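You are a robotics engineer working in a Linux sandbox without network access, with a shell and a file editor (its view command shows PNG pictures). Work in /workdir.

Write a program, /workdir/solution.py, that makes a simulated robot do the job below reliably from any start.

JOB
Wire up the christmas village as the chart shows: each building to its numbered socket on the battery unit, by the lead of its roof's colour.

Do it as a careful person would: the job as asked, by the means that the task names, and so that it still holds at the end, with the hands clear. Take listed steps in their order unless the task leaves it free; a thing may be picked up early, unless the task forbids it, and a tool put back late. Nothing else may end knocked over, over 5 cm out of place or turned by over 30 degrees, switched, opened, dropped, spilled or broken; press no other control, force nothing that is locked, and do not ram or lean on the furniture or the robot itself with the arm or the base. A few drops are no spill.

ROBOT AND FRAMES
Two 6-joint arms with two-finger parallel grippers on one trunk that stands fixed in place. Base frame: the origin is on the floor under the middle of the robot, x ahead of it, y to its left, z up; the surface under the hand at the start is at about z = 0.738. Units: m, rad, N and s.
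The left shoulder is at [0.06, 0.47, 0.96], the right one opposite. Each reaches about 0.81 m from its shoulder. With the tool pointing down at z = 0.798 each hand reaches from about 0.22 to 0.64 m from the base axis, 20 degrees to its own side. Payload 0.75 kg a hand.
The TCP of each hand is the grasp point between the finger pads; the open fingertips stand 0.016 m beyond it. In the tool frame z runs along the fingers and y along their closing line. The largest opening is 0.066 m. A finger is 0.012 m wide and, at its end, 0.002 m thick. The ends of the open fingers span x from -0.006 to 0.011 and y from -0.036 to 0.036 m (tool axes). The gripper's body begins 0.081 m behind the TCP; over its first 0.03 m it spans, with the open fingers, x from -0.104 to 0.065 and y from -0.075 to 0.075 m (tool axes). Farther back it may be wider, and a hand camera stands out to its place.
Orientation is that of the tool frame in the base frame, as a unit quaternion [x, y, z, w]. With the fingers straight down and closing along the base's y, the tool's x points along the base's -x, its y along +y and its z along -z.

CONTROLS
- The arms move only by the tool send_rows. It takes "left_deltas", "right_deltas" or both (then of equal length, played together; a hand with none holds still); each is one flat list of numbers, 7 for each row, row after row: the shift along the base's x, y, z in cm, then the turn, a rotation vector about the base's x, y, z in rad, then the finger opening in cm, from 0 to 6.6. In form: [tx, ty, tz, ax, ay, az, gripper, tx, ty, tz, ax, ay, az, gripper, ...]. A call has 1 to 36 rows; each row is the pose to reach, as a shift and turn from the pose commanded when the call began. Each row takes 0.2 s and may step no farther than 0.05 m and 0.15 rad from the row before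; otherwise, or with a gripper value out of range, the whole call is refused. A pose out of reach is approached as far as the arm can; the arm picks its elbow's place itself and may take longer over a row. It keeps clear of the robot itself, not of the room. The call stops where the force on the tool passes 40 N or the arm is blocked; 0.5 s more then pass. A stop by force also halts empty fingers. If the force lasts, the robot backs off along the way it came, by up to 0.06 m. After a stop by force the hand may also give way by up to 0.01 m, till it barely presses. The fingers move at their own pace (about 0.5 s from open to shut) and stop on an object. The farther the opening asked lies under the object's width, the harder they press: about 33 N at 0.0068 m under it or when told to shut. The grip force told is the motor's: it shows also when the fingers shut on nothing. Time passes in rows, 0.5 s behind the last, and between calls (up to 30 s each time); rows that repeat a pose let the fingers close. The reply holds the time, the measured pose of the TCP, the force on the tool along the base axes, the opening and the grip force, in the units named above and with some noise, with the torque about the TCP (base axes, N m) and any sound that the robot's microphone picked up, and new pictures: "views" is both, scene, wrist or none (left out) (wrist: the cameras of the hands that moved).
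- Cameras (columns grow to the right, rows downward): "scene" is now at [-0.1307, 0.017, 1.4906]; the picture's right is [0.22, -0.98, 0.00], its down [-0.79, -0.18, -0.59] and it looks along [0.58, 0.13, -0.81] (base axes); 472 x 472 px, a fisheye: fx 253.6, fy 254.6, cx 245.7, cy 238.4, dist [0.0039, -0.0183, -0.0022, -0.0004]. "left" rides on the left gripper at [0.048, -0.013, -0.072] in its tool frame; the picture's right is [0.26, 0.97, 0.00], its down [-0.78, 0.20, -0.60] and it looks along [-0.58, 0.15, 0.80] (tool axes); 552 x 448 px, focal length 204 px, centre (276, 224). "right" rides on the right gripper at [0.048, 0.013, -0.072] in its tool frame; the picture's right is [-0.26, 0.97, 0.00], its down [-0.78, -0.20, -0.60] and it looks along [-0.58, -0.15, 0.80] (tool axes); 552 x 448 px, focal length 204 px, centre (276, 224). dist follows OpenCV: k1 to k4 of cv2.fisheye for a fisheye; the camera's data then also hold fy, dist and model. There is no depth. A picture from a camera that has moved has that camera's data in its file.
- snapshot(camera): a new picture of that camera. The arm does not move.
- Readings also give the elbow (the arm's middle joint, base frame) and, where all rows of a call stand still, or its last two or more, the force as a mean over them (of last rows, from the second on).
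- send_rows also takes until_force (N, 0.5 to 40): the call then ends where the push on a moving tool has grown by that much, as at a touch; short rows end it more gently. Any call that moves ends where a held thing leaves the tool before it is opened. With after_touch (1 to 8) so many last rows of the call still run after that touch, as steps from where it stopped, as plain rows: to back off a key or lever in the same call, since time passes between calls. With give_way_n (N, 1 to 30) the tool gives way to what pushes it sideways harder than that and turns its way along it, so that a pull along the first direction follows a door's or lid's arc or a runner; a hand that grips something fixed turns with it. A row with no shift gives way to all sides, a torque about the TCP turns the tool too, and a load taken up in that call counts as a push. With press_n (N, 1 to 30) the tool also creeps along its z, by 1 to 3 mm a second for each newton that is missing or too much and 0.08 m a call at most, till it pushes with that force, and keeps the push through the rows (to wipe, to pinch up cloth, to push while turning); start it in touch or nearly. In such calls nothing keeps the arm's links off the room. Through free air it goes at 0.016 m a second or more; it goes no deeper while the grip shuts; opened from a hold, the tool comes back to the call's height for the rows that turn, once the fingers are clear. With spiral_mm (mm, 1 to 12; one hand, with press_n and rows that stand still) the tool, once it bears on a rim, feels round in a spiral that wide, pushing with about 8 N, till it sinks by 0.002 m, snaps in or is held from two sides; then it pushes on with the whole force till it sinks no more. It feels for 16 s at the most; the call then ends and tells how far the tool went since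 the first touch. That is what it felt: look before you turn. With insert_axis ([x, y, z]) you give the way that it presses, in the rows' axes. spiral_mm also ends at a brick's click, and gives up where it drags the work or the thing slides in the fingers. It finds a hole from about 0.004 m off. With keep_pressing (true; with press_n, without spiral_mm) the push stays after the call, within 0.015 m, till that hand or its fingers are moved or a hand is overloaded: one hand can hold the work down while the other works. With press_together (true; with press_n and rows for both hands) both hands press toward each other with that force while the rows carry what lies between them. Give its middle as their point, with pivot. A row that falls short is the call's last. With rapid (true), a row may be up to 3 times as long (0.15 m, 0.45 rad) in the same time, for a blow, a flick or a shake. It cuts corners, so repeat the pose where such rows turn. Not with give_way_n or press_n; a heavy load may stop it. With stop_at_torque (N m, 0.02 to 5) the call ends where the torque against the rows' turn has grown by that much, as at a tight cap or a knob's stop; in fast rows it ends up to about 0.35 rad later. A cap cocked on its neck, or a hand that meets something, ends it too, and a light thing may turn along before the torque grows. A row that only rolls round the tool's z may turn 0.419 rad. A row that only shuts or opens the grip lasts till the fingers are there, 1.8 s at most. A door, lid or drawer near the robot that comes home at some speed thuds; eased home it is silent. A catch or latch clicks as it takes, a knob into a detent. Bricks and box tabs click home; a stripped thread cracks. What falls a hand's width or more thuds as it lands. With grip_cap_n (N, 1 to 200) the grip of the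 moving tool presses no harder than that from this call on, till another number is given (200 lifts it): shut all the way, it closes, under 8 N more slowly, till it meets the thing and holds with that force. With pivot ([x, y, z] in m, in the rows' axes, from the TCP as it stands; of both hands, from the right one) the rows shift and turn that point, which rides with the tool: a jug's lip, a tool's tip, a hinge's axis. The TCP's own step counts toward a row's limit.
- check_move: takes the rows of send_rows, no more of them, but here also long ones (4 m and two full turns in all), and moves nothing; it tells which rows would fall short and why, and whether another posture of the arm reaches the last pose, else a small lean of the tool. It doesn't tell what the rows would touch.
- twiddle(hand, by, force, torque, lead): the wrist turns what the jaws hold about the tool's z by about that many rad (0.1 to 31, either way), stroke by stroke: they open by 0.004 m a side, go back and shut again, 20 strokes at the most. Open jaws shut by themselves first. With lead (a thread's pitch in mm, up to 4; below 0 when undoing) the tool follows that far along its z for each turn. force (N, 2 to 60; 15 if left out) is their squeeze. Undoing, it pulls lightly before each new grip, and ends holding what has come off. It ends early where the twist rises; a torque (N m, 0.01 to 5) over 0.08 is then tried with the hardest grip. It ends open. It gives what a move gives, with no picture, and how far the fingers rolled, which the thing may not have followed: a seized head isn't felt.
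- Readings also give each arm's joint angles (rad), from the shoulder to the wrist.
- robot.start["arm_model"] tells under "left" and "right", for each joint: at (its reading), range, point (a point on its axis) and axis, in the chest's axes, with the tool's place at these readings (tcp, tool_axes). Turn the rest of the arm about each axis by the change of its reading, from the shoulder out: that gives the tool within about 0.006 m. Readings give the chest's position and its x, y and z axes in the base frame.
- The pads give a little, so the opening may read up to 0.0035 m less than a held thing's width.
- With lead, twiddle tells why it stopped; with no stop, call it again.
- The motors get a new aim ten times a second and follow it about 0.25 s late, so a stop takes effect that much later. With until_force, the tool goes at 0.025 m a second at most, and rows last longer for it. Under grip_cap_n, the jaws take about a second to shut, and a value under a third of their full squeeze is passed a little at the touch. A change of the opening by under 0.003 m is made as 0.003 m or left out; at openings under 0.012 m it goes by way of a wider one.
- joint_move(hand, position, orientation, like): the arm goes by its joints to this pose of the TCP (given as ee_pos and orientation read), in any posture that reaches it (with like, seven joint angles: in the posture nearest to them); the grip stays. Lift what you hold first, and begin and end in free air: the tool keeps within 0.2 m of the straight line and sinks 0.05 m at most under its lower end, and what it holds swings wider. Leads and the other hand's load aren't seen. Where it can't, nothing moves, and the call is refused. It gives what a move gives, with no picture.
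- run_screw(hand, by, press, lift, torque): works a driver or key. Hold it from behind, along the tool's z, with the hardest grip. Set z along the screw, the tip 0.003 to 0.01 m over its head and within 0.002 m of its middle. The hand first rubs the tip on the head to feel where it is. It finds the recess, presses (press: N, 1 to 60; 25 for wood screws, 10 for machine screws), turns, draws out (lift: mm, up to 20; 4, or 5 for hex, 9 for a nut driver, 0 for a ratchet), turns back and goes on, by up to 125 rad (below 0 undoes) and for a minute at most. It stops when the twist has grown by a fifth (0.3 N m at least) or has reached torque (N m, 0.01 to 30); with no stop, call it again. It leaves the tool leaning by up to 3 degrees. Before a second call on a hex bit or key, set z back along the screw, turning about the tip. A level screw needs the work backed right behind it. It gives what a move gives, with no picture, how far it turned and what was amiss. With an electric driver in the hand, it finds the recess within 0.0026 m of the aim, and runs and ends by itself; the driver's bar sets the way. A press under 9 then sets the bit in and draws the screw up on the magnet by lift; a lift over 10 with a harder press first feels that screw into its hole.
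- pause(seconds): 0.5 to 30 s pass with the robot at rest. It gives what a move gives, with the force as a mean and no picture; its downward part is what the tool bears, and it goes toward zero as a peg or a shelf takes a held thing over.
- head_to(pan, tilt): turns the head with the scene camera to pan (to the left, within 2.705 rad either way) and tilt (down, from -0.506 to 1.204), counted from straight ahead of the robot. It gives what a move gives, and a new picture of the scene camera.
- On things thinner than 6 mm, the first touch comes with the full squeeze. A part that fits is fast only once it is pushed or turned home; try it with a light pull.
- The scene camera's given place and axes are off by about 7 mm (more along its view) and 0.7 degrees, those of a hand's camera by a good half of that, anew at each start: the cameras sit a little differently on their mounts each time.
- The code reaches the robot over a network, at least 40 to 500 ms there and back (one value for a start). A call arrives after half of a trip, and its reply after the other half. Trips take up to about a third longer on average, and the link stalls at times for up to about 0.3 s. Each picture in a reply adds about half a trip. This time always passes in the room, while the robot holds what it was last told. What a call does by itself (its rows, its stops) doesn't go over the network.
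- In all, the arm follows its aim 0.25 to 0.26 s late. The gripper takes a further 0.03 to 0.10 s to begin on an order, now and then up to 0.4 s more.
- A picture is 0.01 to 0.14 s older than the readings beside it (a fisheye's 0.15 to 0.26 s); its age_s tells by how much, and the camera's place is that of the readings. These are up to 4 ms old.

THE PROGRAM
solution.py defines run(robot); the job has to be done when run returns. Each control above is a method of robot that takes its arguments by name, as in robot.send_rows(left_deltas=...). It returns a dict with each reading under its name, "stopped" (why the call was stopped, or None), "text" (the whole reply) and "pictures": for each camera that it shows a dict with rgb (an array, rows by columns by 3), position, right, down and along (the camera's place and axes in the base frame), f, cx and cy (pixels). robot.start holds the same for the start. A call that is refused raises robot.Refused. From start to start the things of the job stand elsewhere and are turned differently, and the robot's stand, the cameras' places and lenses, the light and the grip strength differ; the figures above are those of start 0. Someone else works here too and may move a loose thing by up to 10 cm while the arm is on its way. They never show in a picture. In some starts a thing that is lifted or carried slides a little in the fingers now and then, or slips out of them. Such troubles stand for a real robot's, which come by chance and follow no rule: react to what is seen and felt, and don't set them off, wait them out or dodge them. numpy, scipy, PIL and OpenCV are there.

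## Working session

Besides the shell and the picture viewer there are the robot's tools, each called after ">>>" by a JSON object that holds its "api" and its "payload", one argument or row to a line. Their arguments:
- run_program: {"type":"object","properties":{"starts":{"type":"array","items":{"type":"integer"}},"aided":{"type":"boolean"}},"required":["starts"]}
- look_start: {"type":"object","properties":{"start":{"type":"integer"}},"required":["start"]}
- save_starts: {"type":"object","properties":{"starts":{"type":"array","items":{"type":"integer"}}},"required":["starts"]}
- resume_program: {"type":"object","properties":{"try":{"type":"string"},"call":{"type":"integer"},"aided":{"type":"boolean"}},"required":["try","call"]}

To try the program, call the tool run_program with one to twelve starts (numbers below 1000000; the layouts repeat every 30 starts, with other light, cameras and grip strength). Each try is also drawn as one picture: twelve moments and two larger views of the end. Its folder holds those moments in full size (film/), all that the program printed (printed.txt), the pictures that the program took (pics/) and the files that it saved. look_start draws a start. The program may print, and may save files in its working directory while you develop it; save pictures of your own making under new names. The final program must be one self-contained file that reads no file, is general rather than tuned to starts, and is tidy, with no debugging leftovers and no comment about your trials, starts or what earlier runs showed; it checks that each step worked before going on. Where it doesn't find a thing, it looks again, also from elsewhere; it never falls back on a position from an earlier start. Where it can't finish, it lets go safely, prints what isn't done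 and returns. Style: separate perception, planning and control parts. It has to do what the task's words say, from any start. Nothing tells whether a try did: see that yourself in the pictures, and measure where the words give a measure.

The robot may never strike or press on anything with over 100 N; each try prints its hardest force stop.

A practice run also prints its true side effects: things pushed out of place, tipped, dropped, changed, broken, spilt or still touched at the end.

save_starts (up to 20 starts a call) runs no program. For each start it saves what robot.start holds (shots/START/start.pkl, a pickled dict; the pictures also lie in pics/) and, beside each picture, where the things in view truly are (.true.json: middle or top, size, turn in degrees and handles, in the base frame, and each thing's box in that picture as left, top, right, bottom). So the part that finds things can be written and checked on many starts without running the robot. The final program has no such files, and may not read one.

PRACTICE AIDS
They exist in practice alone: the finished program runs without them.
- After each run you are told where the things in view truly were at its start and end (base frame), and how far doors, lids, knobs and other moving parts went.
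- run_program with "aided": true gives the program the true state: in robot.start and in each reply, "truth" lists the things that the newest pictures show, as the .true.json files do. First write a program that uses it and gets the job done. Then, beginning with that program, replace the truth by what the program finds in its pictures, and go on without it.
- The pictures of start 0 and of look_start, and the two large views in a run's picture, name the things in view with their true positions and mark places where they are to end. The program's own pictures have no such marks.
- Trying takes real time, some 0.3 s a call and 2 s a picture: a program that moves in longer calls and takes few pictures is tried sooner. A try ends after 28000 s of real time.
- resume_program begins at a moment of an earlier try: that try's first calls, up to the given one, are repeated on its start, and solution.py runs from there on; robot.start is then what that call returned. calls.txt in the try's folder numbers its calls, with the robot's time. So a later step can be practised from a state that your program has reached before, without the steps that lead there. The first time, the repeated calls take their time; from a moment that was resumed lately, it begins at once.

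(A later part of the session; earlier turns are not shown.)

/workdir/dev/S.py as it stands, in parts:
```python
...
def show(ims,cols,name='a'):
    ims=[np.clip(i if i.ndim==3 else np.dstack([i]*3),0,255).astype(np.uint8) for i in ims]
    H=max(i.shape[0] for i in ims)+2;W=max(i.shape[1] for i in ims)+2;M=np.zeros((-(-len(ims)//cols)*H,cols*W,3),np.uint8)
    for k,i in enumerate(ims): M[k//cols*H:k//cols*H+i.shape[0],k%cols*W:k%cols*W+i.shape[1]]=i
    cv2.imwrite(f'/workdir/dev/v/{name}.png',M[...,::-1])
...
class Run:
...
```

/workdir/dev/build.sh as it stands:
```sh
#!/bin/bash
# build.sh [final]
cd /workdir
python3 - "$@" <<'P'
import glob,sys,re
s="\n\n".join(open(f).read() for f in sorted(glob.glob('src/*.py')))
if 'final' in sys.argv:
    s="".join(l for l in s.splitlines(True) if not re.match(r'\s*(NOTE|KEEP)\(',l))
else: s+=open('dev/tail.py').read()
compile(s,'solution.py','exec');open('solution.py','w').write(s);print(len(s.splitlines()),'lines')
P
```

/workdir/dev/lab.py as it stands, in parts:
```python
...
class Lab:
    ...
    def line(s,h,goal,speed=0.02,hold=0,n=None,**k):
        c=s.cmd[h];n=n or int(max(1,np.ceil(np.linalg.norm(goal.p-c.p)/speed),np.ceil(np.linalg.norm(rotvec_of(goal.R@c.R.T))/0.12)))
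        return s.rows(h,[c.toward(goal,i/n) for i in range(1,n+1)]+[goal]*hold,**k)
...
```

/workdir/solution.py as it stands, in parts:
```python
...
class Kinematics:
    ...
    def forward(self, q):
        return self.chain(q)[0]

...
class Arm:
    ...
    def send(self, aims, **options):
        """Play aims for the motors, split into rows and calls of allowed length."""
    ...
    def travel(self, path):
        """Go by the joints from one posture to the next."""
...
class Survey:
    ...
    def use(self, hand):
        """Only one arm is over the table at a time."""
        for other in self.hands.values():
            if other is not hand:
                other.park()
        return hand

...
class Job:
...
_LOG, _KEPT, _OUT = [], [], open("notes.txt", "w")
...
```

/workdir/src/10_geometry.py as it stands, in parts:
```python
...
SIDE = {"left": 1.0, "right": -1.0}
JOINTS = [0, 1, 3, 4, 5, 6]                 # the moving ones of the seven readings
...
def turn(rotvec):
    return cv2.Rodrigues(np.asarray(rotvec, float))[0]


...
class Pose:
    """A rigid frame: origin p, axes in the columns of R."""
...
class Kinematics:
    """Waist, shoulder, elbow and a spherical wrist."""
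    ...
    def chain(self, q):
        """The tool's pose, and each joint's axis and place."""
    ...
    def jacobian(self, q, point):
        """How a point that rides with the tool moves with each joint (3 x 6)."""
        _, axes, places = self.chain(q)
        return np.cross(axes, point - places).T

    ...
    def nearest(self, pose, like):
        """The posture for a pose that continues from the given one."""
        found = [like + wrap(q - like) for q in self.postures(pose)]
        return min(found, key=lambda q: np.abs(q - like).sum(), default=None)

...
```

View /workdir/dev/v/a.png

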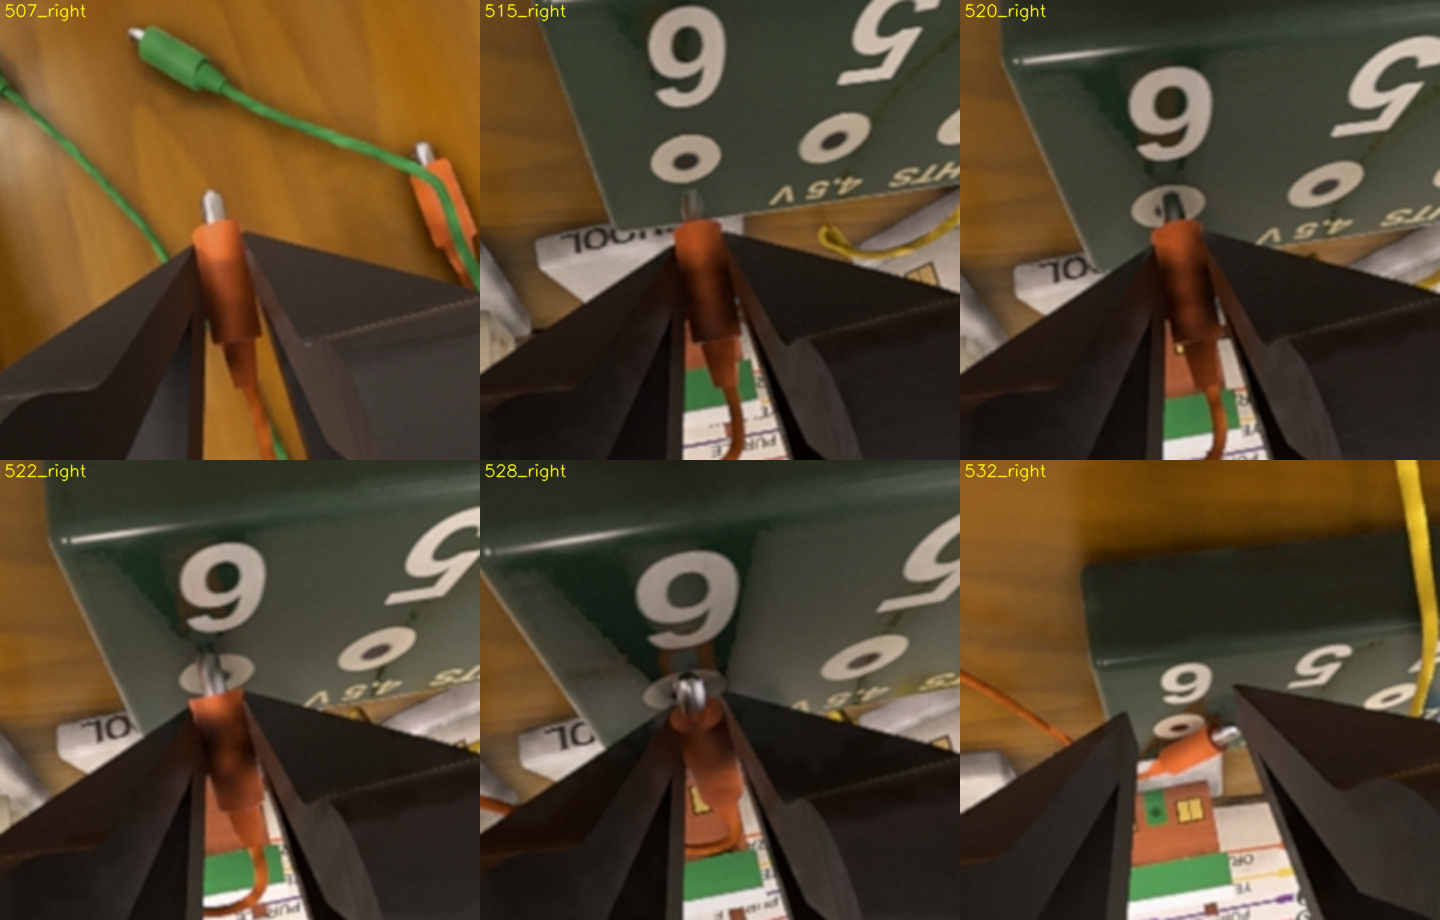

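```bash
cd /workdir && ls -la runs/*/log.pkl | awk '{print $5,$9}' | tr '\n' ';'; cat > dev/t.py <<'E'
import sys;sys.path.insert(0,'/workdir/dev')
from S import *
import collections
for f in sorted(glob.glob('/workdir/runs/*/log.pkl'))[:14]:
    try: d=pickle.load(open(f,'rb'))
    except Exception as e: print(f,e);continue
    log=d[0] if isinstance(d,tuple) else d
    print(f,type(d).__name__,collections.Counter(l[0] for l in log))
E
python3 dev/t.py
```

```text
13818146 runs/004_start0/log.pkl;60001838 runs/005_start0/log.pkl;60000855 runs/005_start1/log.pkl;60002205 runs/005_start2/log.pkl;60002386 runs/005_start3/log.pkl;11365160 runs/006_start0/log.pkl;7445205 runs/007_start0/log.pkl;5166061 runs/008_start0/log.pkl;8218091 runs/009_start0/log.pkl;4489248 runs/010_start0/log.pkl;15810605 runs/011_start0/log.pkl;27708420 runs/012_start0/log.pkl;27704698 runs/012_start1/log.pkl;32089746 runs/013_start1/log.pkl;32076838 runs/014_start0/log.pkl;32109353 runs/014_start10/log.pkl;32094232 runs/014_start11/log.pkl;32113828 runs/014_start12/log.pkl;31349452 runs/014_start2/log.pkl;32104681 runs/014_start3/log.pkl;32095094 runs/014_start4/log.pkl;32104373 runs/014_start5/log.pkl;32119193 runs/014_start6/log.pkl;32104160 runs/014_start7/log.pkl;32070237 runs/014_start8/log.pkl;32095137 runs/014_start9/log.pkl;57610226 runs/015_start5/log.pkl;32271543 runs/016_start0/log.pkl;32308139 runs/016_start14/log.pkl;31519083 runs/016_start15/log.pkl;32293779 runs/016_start16/log.pkl;32323423 runs/016_start23/log.pkl;32271989 runs/016_start26/log.pkl;183067057 runs/017_start0/log.pkl;190677957 runs/017_start1/log.pkl;270668957 runs/017_start2/log.pkl;180899051 runs/017_start3/log.pkl;/workdir/runs/004_start0/log.pkl list Counter({'send_rows': 8, 'snapshot': 5, 'joint_move': 4, 'start':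 1, 'head_to': 1})
/workdir/runs/005_start0/log.pkl list Counter({'joint_move': 82, 'send_rows': 74, 'snapshot': 4, 'start': 1, 'head_to': 1})
/workdir/runs/005_start1/log.pkl list Counter({'joint_move': 82, 'send_rows': 74, 'snapshot': 4, 'start': 1, 'head_to': 1})
/workdir/runs/005_start2/log.pkl list Counter({'joint_move': 82, 'send_rows': 74, 'snapshot': 4, 'start': 1, 'head_to': 1})
/workdir/runs/005_start3/log.pkl list Counter({'joint_move': 82, 'send_rows': 74, 'snapshot': 4, 'start': 1, 'head_to': 1})
/workdir/runs/006_start0/log.pkl list Counter({'send_rows': 56, 'snapshot': 5, 'joint_move': 3, 'start': 1})
/workdir/runs/007_start0/log.pkl list Counter({'send_rows': 12, 'joint_move': 5, 'snapshot': 3, 'start': 1})
/workdir/runs/008_start0/log.pkl list Counter({'send_rows': 6, 'snapshot': 2, 'start': 1})
/workdir/runs/009_start0/log.pkl list Counter({'send_rows': 9, 'start': 1, 'snapshot': 1})
/workdir/runs/010_start0/log.pkl list Counter({'send_rows': 5, 'start': 1})
/workdir/runs/011_start0/log.pkl list Counter({'send_rows': 44, 'snapshot': 18, 'start': 1})
/workdir/runs/012_start0/log.pkl tuple Counter({'send_rows': 54, 'snapshot': 33, 'start': 1, 'head_to': 1})
/workdir/runs/012_start1/log.pkl tuple Counter({'send_rows': 52, 'snapshot': 33, 'start': 1, 'head_to': 1})
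/workdir/runs/013_start1/log.pkl tuple Counter({'joint_move': 53, 'snapshot': 39, 'start': 1, 'head_to': 1})
```

```bash
cd /workdir && cat > dev/t.py <<'E'
import pickle,numpy as np
for s in range(4):
    u=pickle._Unpickler(open(f'/workdir/runs/017_start{s}/log.pkl','rb'))
    try: u.load()
    except Exception as e: print('exc',repr(e)[:80])
    log=u.memo[0]
    print(type(log),len(log))
    L=[(n,k,{a:b for a,b in r.items() if a not in('pictures',)}) for n,k,r in log]
    pickle.dump(L,open(f'/workdir/dev/l017_{s}.pkl','wb'))
    if s==1:
        for i in (168,170,176,177): print(L[i][2]['text'][:900],'\n')
        print([t for t in L[162][2]['truth'] if 'blue' in t['name'].lower() or 'church' in t['name'].lower()])
    del u,log
E
python3 dev/t.py
```

```text
exc EOFError()
<class 'list'> 0
exc EOFError()
<class 'list'> 1000
time_s: 282.2
left_ee_pos: [0.5201, 0.0868, 0.7865]
left_orientation: [-0.037, 0.9, 0.027, 0.433]
left_contact_force: [1.2, 0.0, 9.3]
left_mean force: [-1.22, 1.02, 8.88]
left_torque: [-0.02, -0.04, -0.08]
left_grip_width: 0.0103
left_finger_force: 33.0
left_joint angles: [0.918, 0.892, 0.0, 1.37, -1.251, 0.778, 1.908]
left_elbow: [0.224, 0.2549, 1.102]
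right_ee_pos: [0.3004, -0.5022, 1.0513]
right_orientation: [-0.023, 1.0, -0.01, -0.002]
right_contact_force: [0.5, 0.6, 0.1]
right_mean force: [-0.26, 0.07, 0.02]
right_torque: [-0.02, 0.02, -0.02]
right_grip_width: 0.066
right_finger_force: 0.0
right_joint angles: [-0.117, -0.384, 0.0, 1.986, -0.019, 1.541, -0.164]
right_elbow: [0.003, -0.463, 1.26]
left joints allow a turn about the tool's z of: [4.887, -1.047]
the left tool went since the first touch: [0.0062, 0.0011, -0.0028]
chest position: [-0.0001, -0.0, 0.96]
chest axes: [[1.0, 0. 

time_s: 285.6
left_ee_pos: [0.5204, 0.0868, 0.7862]
left_orientation: [-0.039, 0.899, 0.027, 0.435]
left_contact_force: [-3.5, 3.9, 13.8]
left_mean force: [-3.11, 3.57, 11.84]
left_torque: [0.05, 0.05, -0.05]
left_grip_width: 0.0103
left_finger_force: 32.9
left_joint angles: [0.92, 0.895, 0.0, 1.367, -1.255, 0.784, 1.915]
left_elbow: [0.2239, 0.2539, 1.101]
right_ee_pos: [0.3004, -0.5021, 1.0513]
right_orientation: [-0.023, 1.0, -0.01, -0.002]
right_contact_force: [-0.9, 0.3, 0.0]
right_mean force: [-0.12, -0.08, 0.0]
right_torque: [0.01, 0.06, 0.0]
right_grip_width: 0.066
right_finger_force: 0.0
right_joint angles: [-0.117, -0.384, 0.0, 1.986, -0.019, 1.541, -0.164]
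right_elbow: [0.003, -0.463, 1.26]
left joints allow a turn about the tool's z of: [4.887, -1.047]
chest position: [-0.0002, -0.0, 0.96]
chest axes: [[1.0, 0.0, 0.0003], [0.0, 1.0, 0.0], [-0.0003, 0.0, 1.0]]
head pan, tilt:  

time_s: 299.1
left_ee_pos: [0.528, 0.0769, 0.7751]
left_orientation: [-0.038, 0.889, 0.014, 0.455]
left_contact_force: [-1.5, 0.9, 21.3]
left_mean force: [-2.58, 3.23, 23.63]
left_torque: [0.38, -0.11, 0.06]
left_grip_width: 0.0244
left_finger_force: 0.1
left_joint angles: [0.923, 0.951, 0.0, 1.321, -1.335, 0.773, 1.995]
left_elbow: [0.228, 0.2479, 1.0859]
right_ee_pos: [0.3004, -0.5021, 1.0513]
right_orientation: [-0.023, 1.0, -0.01, -0.002]
right_contact_force: [-0.4, 0.6, -0.3]
right_mean force: [-0.31, 0.1, -0.08]
right_torque: [0.01, 0.02, 0.02]
right_grip_width: 0.066
right_finger_force: 0.1
right_joint angles: [-0.117, -0.384, 0.0, 1.986, -0.019, 1.541, -0.164]
right_elbow: [0.003, -0.463, 1.26]
left joints allow a turn about the tool's z of: [5.061, -1.047]
chest position: [-0.0005, -0.0001, 0.9599]
chest axes: [[1.0, 0.0, 0.0004], [0.0, 1.0, 0.0], [-0.0004, 0.0, 1.0]]
head pan,  

time_s: 301.5
left_ee_pos: [0.4668, 0.0773, 0.7783]
left_orientation: [-0.027, 0.907, 0.025, 0.42]
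left_contact_force: [1.6, -3.2, -2.5]
left_mean force: [1.88, -2.55, -2.28]
left_torque: [-0.01, 0.01, -0.03]
left_grip_width: 0.0244
left_finger_force: 0.0
left_joint angles: [1.011, 0.843, 0.0, 1.496, -1.251, 0.799, 2.0]
left_elbow: [0.1999, 0.247, 1.1152]
right_ee_pos: [0.3004, -0.5021, 1.0513]
right_orientation: [-0.023, 1.0, -0.01, -0.002]
right_contact_force: [-0.2, 0.2, 0.1]
right_mean force: [-0.29, 0.14, 0.17]
right_torque: [0.0, 0.02, 0.02]
right_grip_width: 0.066
right_finger_force: 0.1
right_joint angles: [-0.117, -0.384, 0.0, 1.986, -0.019, 1.541, -0.164]
right_elbow: [0.003, -0.463, 1.26]
left joints allow a turn about the tool's z of: [5.061, -1.047]
chest position: [-0.0, 0.0, 0.96]
chest axes: [[1.0, 0.0, 0.0], [0.0, 1.0, 0.0], [0.0, 0.0, 1.0]]
head pan, tilt: [0.0, 0.901]
 

[{'name': 'blue lead', 'centre': [0.513, 0.177, 0.777], 'corners': [[0.524, 0.087, 0.822], [0.559, 0.255, 0.773], [0.539, 0.27, 0.765], [0.4, 0.103, 0.748]], 'top_z': 0.838}, {'name': 'blue plug', 'centre': [0.521, 0.088, 0.794], 'size': [0.012, 0.012, 0.046], 'yaw': 89.0, 'tilt': 2, 'foot_top_z': [0.771, 0.817]}, {'name': 'blue plug', 'centre': [0.381, 0.096, 0.748], 'size': [0.012, 0.012, 0.046], 'yaw': 110.0, 'tilt': 88, 'foot_top_z': [0.74, 0.755]}, {'name': 'model church', 'centre': [0.566, 0.085, 0.82], 'size': [0.1, 0.124, 0.158], 'yaw': -95.0, 'tilt': 0, 'foot_top_z': [0.741, 0.899]}]
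exc EOFError()
<class 'list'> 1000
exc EOFError()
<class 'list'> 0
```

```bash
cd /workdir && cat > dev/t.py <<'E'
import pickle,numpy as np
for s in range(4):
    u=pickle._Unpickler(open(f'/workdir/runs/017_start{s}/log.pkl','rb'))
    try: u.load()
    except Exception as e: pass
    log=[v for k,v in sorted(u.memo.items()) if isinstance(v,tuple) and len(v)==3 and isinstance(v[0],str) and isinstance(v[1],dict) and isinstance(v[2],dict)]
    print(len(log))
    pickle.dump((log,[]),open(f'/workdir/runs/017_start{s}/log2.pkl','wb'))
    L=[(n,k,{a:b for a,b in r.items() if a not in('pictures',)}) for n,k,r in log]
    pickle.dump(L,open(f'/workdir/dev/l017_{s}.pkl','wb'))
    del u,log
E
python3 dev/t.py; for s in 0 1 2 3; do mv runs/017_start$s/log2.pkl runs/017_start$s/log.pkl; wc -l runs/017_start$s/calls.txt; done; df -h /workdir | tail -1
```

```text
970
1008
1437
925
970 runs/017_start0/calls.txt
1008 runs/017_start1/calls.txt
1437 runs/017_start2/calls.txt
925 runs/017_start3/calls.txt
/dev/vda        252G  4.7G   77G   6% /
```

```bash
cd /workdir && cat > dev/aims.py <<'E'
import sys;sys.path.insert(0,'/workdir/dev')
from S import *
def rp(r,h): return Pose(r[h+'_ee_pos'],Rotation.from_quat(r[h+'_orientation']).as_matrix())
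def track(log):
    s0=log[0][2];kin={h:Kinematics(h,s0['arm_model'][h],s0['chest position']) for h in SIDE}
    aim={h:None for h in SIDE};out=[]
    for i,(n,k,r) in enumerate(log):
        h=None
        if n=='joint_move': h=k['hand'];aim[h]=Pose(k['position'],Rotation.from_quat(k['orientation']).as_matrix())
        if n=='send_rows':
            h='left' if 'left_deltas' in k else 'right';d=np.array(k[h+'_deltas']).reshape(-1,7)
            if aim[h] is not None: aim[h]=Pose(aim[h].p+d[-1,:3]/100,turn(d[-1,3:6])@aim[h].R)
            if 'press_n' in k: aim[h]=None
        if h and (r['stopped'] or any('out of reach' in x for x in r)): aim[h]=None
        if n=='pause': h=last
        if h: last=h
        if h and aim[h] is not None and n!='joint_move':
            q=np.array(r[h+'_joint angles'])[JOINTS];qa=kin[h].nearest(aim[h],q)
            if qa is None: continue
            tool,axes,places=kin[h].chain(q)
            F=np.array(r.get(h+'_mean force') if n=='pause' else r[h+'_contact_force']);T=np.array(r[h+'_torque'])
            tau=kin[h].jacobian(q,tool.p).T@F+axes@T
            out.append(dict(i=i,n=n,h=h,q=q,qa=qa,tau=tau,F=F,kin=kin[h],k=k,r=r))
    return out
E
cat > dev/t.py <<'E'
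from aims import *
np.set_printoptions(precision=4)
for s in range(4):
  D=track(pickle.load(open(f'/workdir/dev/l017_{s}.pkl','rb')))
  for h in SIDE:
    E=[d for d in D if d['h']==h and np.abs(d['qa']-d['q']).max()<.2]
    print(s,h,len(E))
    for j in range(6):
        X=[];y=[]
        for d in E:
            tool,ax,pl=d['kin'].chain(d['q'])
            lv=lambda v:np.cross(ax[j],v)[2]
            X.append([d['tau'][j],lv(tool.R[:,2]),lv(tool.R[:,0]),lv(pl[3]-pl[2])*(j<3),lv(pl[2]-pl[1])*(j<2),1]);y.append(d['qa'][j]-d['q'][j])
        X=np.array(X);y=np.array(y)
        w=least_squares(lambda w:X@w-y,np.zeros(6),loss='cauchy',f_scale=.002).x
        r=X@w-y
        print('  ',j,np.round(w*(np.abs(X).max(0)>1e-6),4),'mad',round(np.median(abs(r))*1e3,2),'tau50',round(np.median(abs(X[:,0])),2))
E
cd dev && python3 t.py
```

```text
0 left 224
   0 [-0.0034 -0.      0.     -0.      0.      0.0023] mad 3.32 tau50 0.17
   1 [-0.0025  0.0003  0.005   0.0435 -0.0176 -0.0025] mad 2.63 tau50 0.36
   2 [-0.0112  0.0048  0.0006  0.0421 -0.      0.003 ] mad 3.27 tau50 0.59
   3 [-0.0135  0.008  -0.0023 -0.      0.      0.0008] mad 3.37 tau50 0.11
   4 [-0.0068  0.0052 -0.0011  0.      0.     -0.0004] mad 2.88 tau50 0.26
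   5 [-0.05    0.      0.0123  0.      0.     -0.0006] mad 3.63 tau50 0.03
0 right 244
   0 [-0.0067  0.      0.      0.      0.      0.0001] mad 3.78 tau50 0.17
   1 [-0.0034 -0.0019 -0.0005  0.014  -0.0013 -0.0066] mad 2.89 tau50 0.4
   2 [-0.0092  0.0011  0.002   0.0264 -0.     -0.0024] mad 2.78 tau50 0.52
   3 [-0.0067  0.0097 -0.0031 -0.      0.      0.0007] mad 2.47 tau50 0.09
   4 [-0.0051  0.0034 -0.0027  0.      0.      0.0002] mad 2.63 tau50 0.33
   5 [-0.0942  0.      0.005   0.     -0.      0.0013] mad 3.78 tau50 0.03
1 left 185
   0 [-0.0038  0.      0.      0.      0.     -0.0009] mad 3.03 tau50 0.22
   1 [-0.0033  0.0017 -0.0014  0.0239 -0.0087 -0.0053] mad 3.08 tau50 0.4
   2 [-0.0095  0.0003  0.0005  0.0304 -0.     -0.0018] mad 3.23 tau50 0.64
   3 [-0.001   0.0096 -0.0004  0.      0.     -0.0002] mad 2.46 tau50 0.1
   4 [-0.004   0.0033 -0.003   0.      0.      0.0007] mad 2.49 tau50 0.51
   5 [-0.0783 -0.      0.002  -0.      0.      0.0015] mad 3.5 tau50 0.03
1 right 289
   0 [-0.0085 -0.      0.      0.      0.      0.0023] mad 3.65 tau50 0.17
   1 [-0.0031  0.0031  0.0018  0.0342 -0.0224 -0.0051] mad 2.85 tau50 0.41
   2 [-0.0094  0.0038 -0.0005  0.0342  0.      0.0001] mad 2.78 tau50 0.51
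   3 [-0.0135  0.0078 -0.0068  0.      0.      0.0014] mad 3.11 tau50 0.1
   4 [-0.0078  0.0059 -0.0034 -0.      0.      0.0021] mad 2.35 tau50 0.25
   5 [-0.0609  0.      0.0005  0.      0.      0.0015] mad 3.93 tau50 0.03
2 left 386
   0 [-0.0091 -0.      0.      0.      0.      0.0009] mad 4.31 tau50 0.13
   1 [-0.003   0.0007  0.0035  0.0191 -0.0263 -0.0091] mad 2.55 tau50 0.28
   2 [-0.0096 -0.0004 -0.0005  0.0016  0.     -0.0075] mad 2.75 tau50 0.61
   3 [-0.008   0.0065 -0.0019 -0.     -0.     -0.    ] mad 2.81 tau50 0.08
   4 [-0.0041  0.0025 -0.0005 -0.      0.     -0.0003] mad 2.51 tau50 0.37
   5 [-0.1099 -0.      0.0032  0.      0.      0.0008] mad 3.57 tau50 0.03
2 right 240
   0 [-0.002  -0.      0.      0.      0.      0.0019] mad 3.84 tau50 0.12
   1 [-0.002  -0.0033  0.0042  0.0283 -0.019  -0.0068] mad 2.39 tau50 0.27
   2 [-0.0093 -0.0006  0.0008  0.0415  0.      0.0033] mad 2.13 tau50 0.77
   3 [-0.0079  0.0088 -0.0004 -0.      0.      0.0004] mad 1.97 tau50 0.1
   4 [-0.0049 -0.001  -0.0025 -0.      0.      0.001 ] mad 2.28 tau50 0.52
   5 [-0.0751 -0.      0.01    0.      0.      0.0002] mad 3.19 tau50 0.03
3 left 169
   0 [ 0.0008  0.      0.      0.      0.     -0.0042] mad 5.51 tau50 0.25
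   1 [-0.0032  0.0026 -0.0007  0.0232  0.0023 -0.0019] mad 2.01 tau50 0.4
   2 [-0.0102 -0.     -0.0008  0.0336  0.     -0.0003] mad 3.33 tau50 0.6
   3 [-0.0115  0.0104 -0.0014 -0.      0.      0.0001] mad 2.73 tau50 0.11
   4 [-0.0051  0.004  -0.0017 -0.      0.     -0.    ] mad 2.1 tau50 0.46
   5 [-0.0684  0.     -0.0057  0.      0.      0.0018] mad 3.27 tau50 0.02
3 right 218
   0 [-0.0114 -0.     -0.      0.      0.     -0.0002] mad 3.47 tau50 0.21
   1 [-0.0042  0.0027  0.005   0.0529 -0.0169 -0.0025] mad 4.15 tau50 0.47
   2 [-0.0046  0.0034 -0.0019  0.0151 -0.     -0.007 ] mad 3.57 tau50 0.51
   3 [-0.0124  0.0033 -0.0019 -0.      0.      0.001 ] mad 2.68 tau50 0.09
   4 [-0.0074  0.0056 -0.0025  0.      0.      0.0002] mad 2.72 tau50 0.37
   5 [-0.0283  0.      0.0033  0.      0.      0.0008] mad 3.37 tau50 0.03
```

```bash
cd /workdir && cat > dev/x1.py <<'E'

def _ident(self):
    for h, q0 in (("left", [58, 15, 84, -65, 52, 107]), ("right", [30, 10, 90, -35, 40, 55])):
        arm = self.arms[h]
        self.survey.use(self.hands[h])
        arm.travel([np.radians(q0)])
        self.hands[h].parked = False
        base = arm.kinematics.nearest(arm.aim, arm.angles)
        for j in range(6):
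            for d in [*range(0, 20, 2), *range(20, -20, -2), *range(-20, 1, 2)]:
                q = base.copy(); q[j] += d * 1e-3
                arm.send([arm.kinematics.forward(q)] * 3)
                _LOG[-1][2]["_x"] = (h, j, d)
Job.run = _ident
E
dev/build.sh && cat dev/x1.py >> solution.py
```

```text
1721 lines
```

>>> {"api": "run_program", "payload": {
  "starts": [0],
  "aided": true
}}

```text
start 0: the program ran to its end; ended at 739 s after 501 calls; force stops 0; side effects: none; picture: runs/018_start0/film.png
truly, at the start (base frame, m): red lead middle [0.354, 0.387, 0.74]; red plug middle [0.287, 0.242, 0.744], turned 162.0 degrees; red plug middle [0.323, 0.231, 0.744], turned 162.0 degrees; blue lead middle [0.303, 0.279, 0.741]; blue plug middle [0.289, 0.14, 0.744], turned 178.0 degrees; blue plug middle [0.328, 0.138, 0.744], turned 178.0 degrees; yellow lead middle [0.465, 0.38, 0.74]; yellow plug middle [0.438, 0.239, 0.744], turned 176.0 degrees; yellow plug middle [0.474, 0.236, 0.744], turned 176.0 degrees; green lead middle [0.317, -0.203, 0.74]; green plug middle [0.246, -0.078, 0.744], turned 23.0 degrees; green plug middle [0.281, -0.064, 0.744], turned 23.0 degrees; orange lead middle [0.329, -0.306, 0.741]; orange plug middle [0.339, -0.164, 0.744], turned -15.0 degrees; orange plug middle [0.38, -0.17, 0.744], turned -5.0 degrees; purple lead middle [0.443, -0.313, 0.74]
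truly, at the end (base frame, m): red lead middle [0.354, 0.387, 0.74]; red plug middle [0.287, 0.242, 0.744], turned 162.0 degrees; red plug middle [0.323, 0.231, 0.744], turned 162.0 degrees; blue lead middle [0.303, 0.279, 0.741]; blue plug middle [0.289, 0.14, 0.744], turned 178.0 degrees; blue plug middle [0.328, 0.138, 0.744], turned 178.0 degrees; yellow lead middle [0.465, 0.38, 0.74]; yellow plug middle [0.438, 0.239, 0.744], turned 176.0 degrees; yellow plug middle [0.474, 0.236, 0.744], turned 176.0 degrees; green lead middle [0.317, -0.203, 0.74]; orange lead middle [0.329, -0.306, 0.741]; purple lead middle [0.443, -0.313, 0.74]; purple plug middle [0.455, -0.153, 0.744], turned 25.0 degrees; model mill middle [0.575, -0.315, 0.802], turned -86.0 degrees; model inn middle [0.579, -0.171, 0.798], turned -92.0 degrees; model school middle [0.576, -0.031, 0.793], turned -73.0 degrees
```

```bash
cd /workdir && cat >> dev/S.py <<'E'

def plot(series,size=(300,260),title='',xr=None,yr=None,line=True):
    W,H=size;im=np.full((H,W,3),255,np.uint8);cols=[(200,0,0),(0,140,0),(0,0,220),(200,120,0),(150,0,150),(0,150,150),(90,90,90)]
    X=np.concatenate([np.asarray(s[0],float) for s in series]);Y=np.concatenate([np.asarray(s[1],float) for s in series])
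    xr=xr or (X.min(),X.max()+1e-9);yr=yr or (Y.min(),Y.max()+1e-9)
    px=lambda x,y:(int(30+(x-xr[0])/(xr[1]-xr[0])*(W-40)),int(H-20-(y-yr[0])/(yr[1]-yr[0])*(H-40)))
    cv2.line(im,px(xr[0],0),px(xr[1],0),(200,200,200));cv2.line(im,px(0,yr[0]),px(0,yr[1]),(200,200,200))
    for k,(x,y) in enumerate(series):
        P=[px(a,b) for a,b in zip(x,y)]
        for p in P: cv2.circle(im,p,2,cols[k%7],-1)
        if line: cv2.polylines(im,[np.array(P)],False,cols[k%7],1,cv2.LINE_AA)
    for t,p in ((title,(60,12)),(f'{yr[1]:.3g}',(0,24)),(f'{yr[0]:.3g}',(0,H-24)),(f'{xr[0]:.3g}',(25,H-5)),(f'{xr[1]:.3g}',(W-40,H-5))): cv2.putText(im,t,p,0,.4,(0,0,0),1,cv2.LINE_AA)
    return im
E
cat > dev/t.py <<'E'
from aims import *
R=Run('018_start0');D=[d for d in track(R.log) if '_x' in d['r']]
ims=[]
for h in SIDE:
  for kind in (0,1):
    for j in range(6):
        E=[d for d in D if d['r']['_x'][:2]==(h,j)]
        x=np.array([d['r']['_x'][2] for d in E]);base=E[0]['qa']
        Q=np.array([d['q']-base for d in E])*1e3
        if kind==0: ims.append(plot([(x,Q[:,k]-(Q[0,k] if k!=j else 0)) for k in range(6)],title=f'{h} q{j}',size=(270,240)))
        else:
            tau=[]
            for d in E:
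                tool,axes,_=d['kin'].chain(d['q']);tau.append((d['kin'].jacobian(d['q'],tool.p).T@d['r'][h+'_mean force']+axes@d['r'][h+'_torque'])[j])
            ims.append(plot([(x-Q[:,j],tau)],title='tau vs lead',size=(270,240)))
show(ims,6)
E
cd dev && python3 t.py
```

```text
(no output)
```

View /workdir/dev/v/a.png

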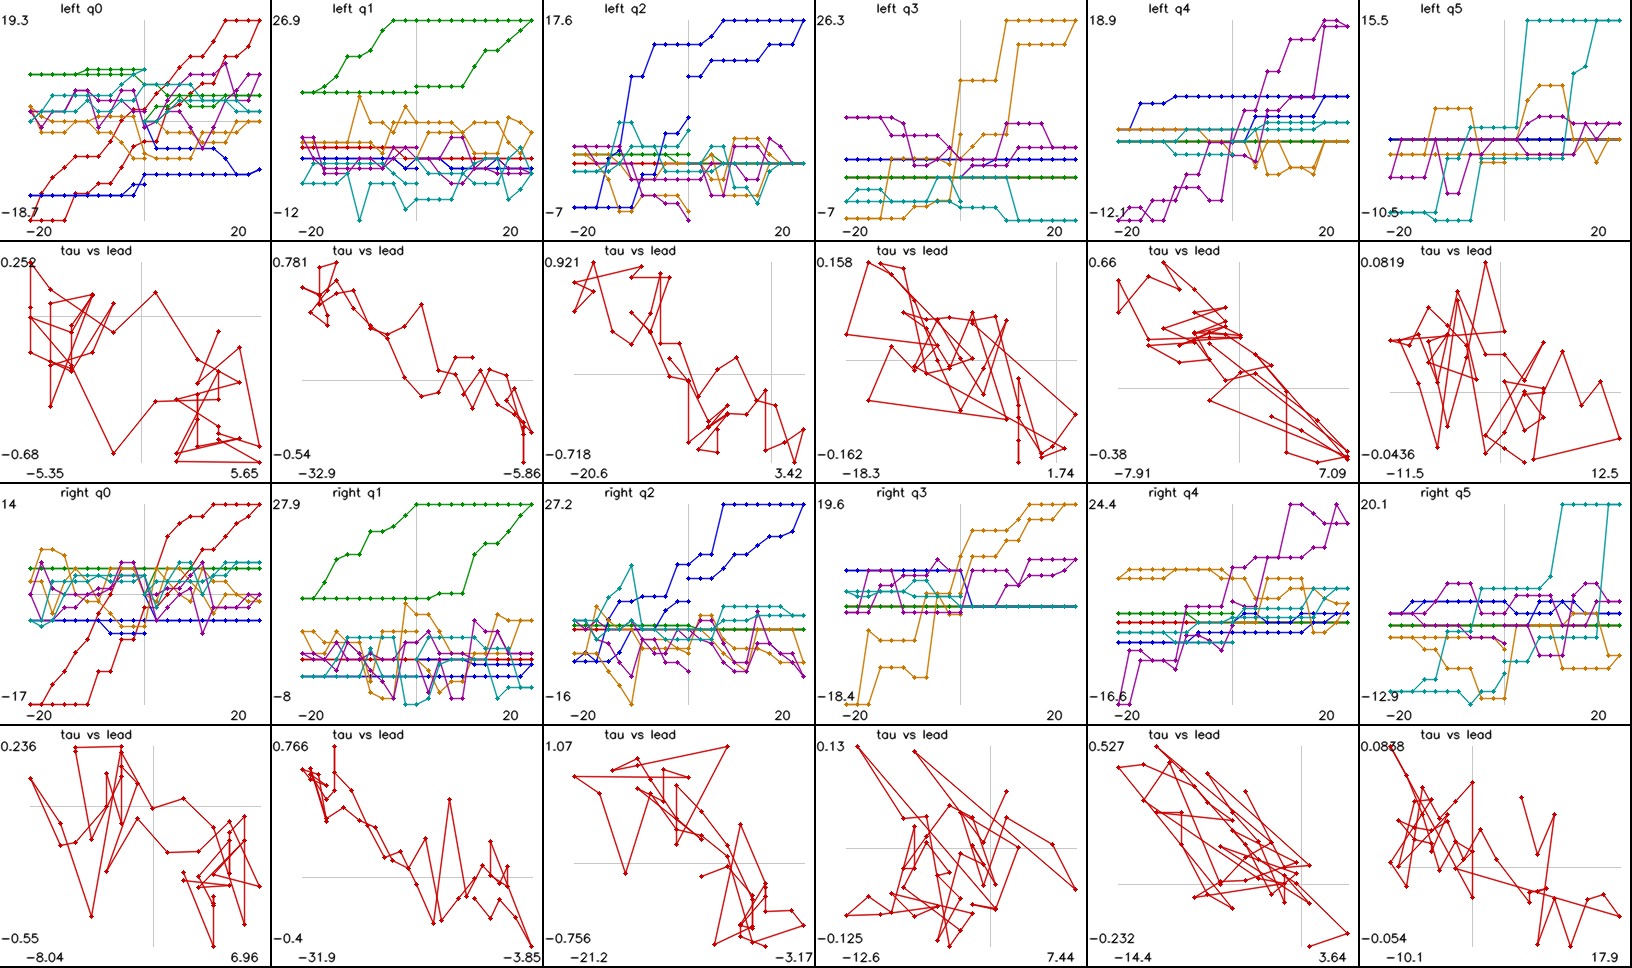

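```bash
cd /workdir && cat > dev/t.py <<'E'
from aims import *
R=Run('018_start0');D=[d for d in track(R.log) if '_x' in d['r']]
np.set_printoptions(precision=1)
for h,j in (('left',1),('right',5)):
    E=[d for d in D if d['r']['_x'][:2]==(h,j)];q0=E[0]['q'];p0=np.array(E[0]['r'][h+'_ee_pos'])
    for d in E[:34]:
        r=d['r'];print(r['_x'][2],np.round((d['q']-q0)*1e3).astype(int),(r[h+'_ee_pos']-p0)*1e3,np.array(r[h+'_mean force']))
E
cd dev && python3 t.py
```

```text
0 [0 0 0 0 0 0] [0. 0. 0.] [0.  0.5 0.1]
2 [ 0  0  0  5  0 -3] [-0.5 -0.3 -0.7] [-0.5  0.4 -0.3]
4 [ 0  0  0  5 -3 -3] [-0.4 -0.8 -0.5] [-0.3  0.3  0.2]
6 [ 0  0 -2  5 -5 -3] [-0.4 -1.2 -0.4] [-0.3  0.7  0.3]
8 [ 0  0 -2  5 -5 -3] [-0.4 -1.3 -0.6] [-0.5  1.   0.3]
10 [ 0  4 -2  7 -2 -5] [-0.1 -0.9 -3.4] [-1.2  1.9 -0.6]
12 [ 0  7 -2  7  0 -5] [ 0.  -1.2 -4.5] [-1.   2.1 -0.3]
14 [ 0  7 -2  7  0 -5] [ 0.1 -1.3 -4.7] [-0.8  1.5  0.1]
16 [ 0  9 -2  3 -2  0] [ 0.4 -1.7 -5. ] [-0.3  0.5  0.9]
18 [ 0 11 -2  1 -2  2] [ 0.5 -2.2 -6.2] [-0.2  0.9  0.4]
20 [ 0 13 -2  5 -3 -3] [ 0.6 -2.5 -7.6] [-1.   1.3  0.3]
18 [ 0 13 -2  7 -3 -6] [ 0.4 -2.5 -8. ] [-0.8  1.3 -0.5]
16 [ 0 13 -2  8 -3 -8] [ 0.2 -2.7 -8.2] [-0.8  0.9 -0.5]
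14 [ 0 13  0  1 -3  0] [ 0.8 -2.6 -7.4] [ 0.3 -0.7  0.5]
12 [ 0 13 -2  1 -2  0] [ 0.8 -2.4 -7.5] [-0.4  0.6 -0.3]
10 [ 0 13 -2  1 -2 -1] [ 0.8 -2.2 -7.7] [-0.6  0.9 -0.6]
8 [ 0 13 -2  5  4 -3] [ 0.6 -1.5 -8. ] [-0.8  1.7 -1.4]
6 [ 0 13 -2  7  4 -8] [ 0.4 -1.2 -8.4] [-0.8  1.6 -1.1]
4 [ 0 13  0  7  0 -8] [ 0.4 -1.9 -8.4] [ 0.1 -0.3 -0.5]
2 [ 0 13  0  7  0 -8] [ 0.4 -1.9 -8.4] [ 0.2 -0.5 -0.5]
0 [ 0 13  0  7  0 -8] [ 0.4 -1.9 -8.4] [ 0.2  0.  -1.1]
-2 [  0  13  -2  10   2 -10] [ 0.1 -1.9 -8.5] [-0.3  0.8 -1.4]
-4 [ 2 13  0  5  0 -5] [-0.4 -2.8 -8. ] [ 0.2  0.  -0.9]
-6 [ 2 11  0  7 -2 -5] [-0.3 -2.9 -6.9] [ 0.9 -0.9 -1.1]
-8 [ 2  7  0  7 -2 -5] [-0.6 -2.4 -5. ] [ 1.  -1.7 -1. ]
-10 [  2   6   0  12  -2 -12] [-1.2 -2.  -4.4] [ 1.  -1.4 -0.6]
-12 [ 2  6  0  3 -2 -3] [-0.7 -2.  -3.4] [ 1.1 -1.5 -0.3]
-14 [ 2  2  0  3 -2 -5] [-0.8 -1.5 -2.2] [ 1.  -2.2  0. ]
-16 [ 2  0  0  3 -2 -5] [-0.9 -1.5 -1. ] [ 1.2 -1.4 -0.3]
-18 [ 2 -1  0  3  0 -5] [-0.9 -0.8 -0.2] [ 1.1 -2.  -0.6]
-20 [ 2 -1  0  3  4 -5] [-0.9 -0.3 -0.4] [ 0.5 -0.6 -0.9]
-18 [ 2 -1  0  3  4 -1] [-1.  -0.3  0. ] [ 1.2 -1.4 -0.5]
-16 [ 2 -1  0  3 -3 -1] [-1.  -1.5  0.3] [ 1.  -2.1 -0.7]
-14 [ 2 -1  0  3 -3 -1] [-1.1 -1.6  0.3] [ 0.8 -1.8 -0.3]
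0 [0 0 0 0 0 0] [0. 0. 0.] [1.  0.4 0.4]
2 [0 0 0 0 0 0] [0. 0. 0.] [0.5 0.4 0.5]
4 [0 0 0 0 0 0] [0. 0. 0.] [0.7 0.3 0.5]
6 [ 0  0  4  0 -5  4] [ 0.1  0.6 -0.5] [1.6 1.  0.9]
8 [ 0  0  4  0 -5  4] [ 0.1  0.6 -0.5] [1.5 0.9 1. ]
10 [ 0  0  4  0 -5  4] [ 0.1  0.6 -0.5] [0.9 0.7 1.1]
12 [0 0 2 2 5 4] [-0.8 -0.9 -1.3] [-1.  -0.7 -0.8]
14 [0 0 2 2 7 4] [-0.9 -1.1 -1.4] [-0.9 -0.7 -0.4]
16 [0 0 2 2 7 4] [-0.9 -1.1 -1.4] [-0.6 -0.7 -0.3]
18 [ 0  0  2 -5  4 26] [-0.3 -1.3 -0.7] [-0.1  0.3  0.5]
20 [ 0  0  2 -5  4 26] [-0.3 -1.3 -0.7] [ 0.3 -0.2  0.2]
18 [ 0  0  2 -7  4 26] [-0.2 -1.2 -0.5] [0.3 0.2 0.6]
16 [ 0  0  2 -7  4 26] [-0.2 -1.2 -0.5] [0.2 0.3 0.5]
14 [ 0  0  2 -7  0 26] [ 0.1 -0.9 -0.2] [0.2 0.5 0.4]
12 [ 0  0  4 -7  0 26] [ 0.1 -0.9 -0.2] [0.8 0.4 0.4]
10 [ 0  0  4 -7  0 26] [ 0.1 -0.9 -0.2] [1.2 0.3 0.4]
8 [ 0  0  2  0  5 14] [-0.8 -0.9 -1.2] [-0.3 -0.  -0.1]
6 [ 0  0  2  0  5 12] [-0.8 -0.9 -1.2] [-0.3  0.3  0. ]
4 [ 0  0  2  0  5 12] [-0.8 -0.9 -1.2] [-0.1  0.1 -0.1]
2 [ 0  0  2  0  5 12] [-0.8 -0.9 -1.2] [-0.3  0.1  0. ]
0 [  0   0   4 -12   2  12] [ 0.5 -1.4 -0.4] [1.6 0.5 0.8]
-2 [  0   0   4 -12   2  12] [ 0.5 -1.4 -0.4] [1.3 0.4 0.7]
-4 [  0   0   4 -12   2  12] [ 0.5 -1.4 -0.4] [1.3 0.3 0.7]
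-6 [ 0  0  4 -7  7  5] [-0.5 -1.8 -1. ] [-0.1  0.2  0.2]
-8 [ 0  0  4 -7  7  5] [-0.5 -1.8 -1. ] [ 0.6  0.1 -0.3]
-10 [ 0  0  4 -7  7  5] [-0.5 -1.8 -1. ] [ 0.3  0.1 -0.1]
-12 [ 0  0  4 -4  4 -3] [-0.3 -1.1 -0.9] [-0.2 -0.2  0. ]
-14 [ 0  0  4 -4  2 -3] [-0.1 -0.8 -0.6] [ 0.2 -0.   0.3]
-16 [ 0  0  2 -2  2 -5] [-0.1 -0.6 -0.6] [-0.1  0.3  0.2]
-18 [ 0  0  2 -2  2 -5] [-0.1 -0.6 -0.6] [-0.6 -0.2  0.2]
-20 [ 0  0  2 -2  2 -5] [-0.1 -0.6 -0.6] [-0.5  0.1  0.2]
-18 [ 0  0  2 -2  2 -5] [-0.1 -0.6 -0.6] [-0.3 -0.2  0. ]
-16 [ 0  0  4 -2  2 -5] [-0.1 -0.6 -0.6] [-0.   0.1  0.2]
-14 [ 0  0  4 -2  0 -5] [ 0.  -0.2 -0.3] [0.9 0.5 0.4]
```

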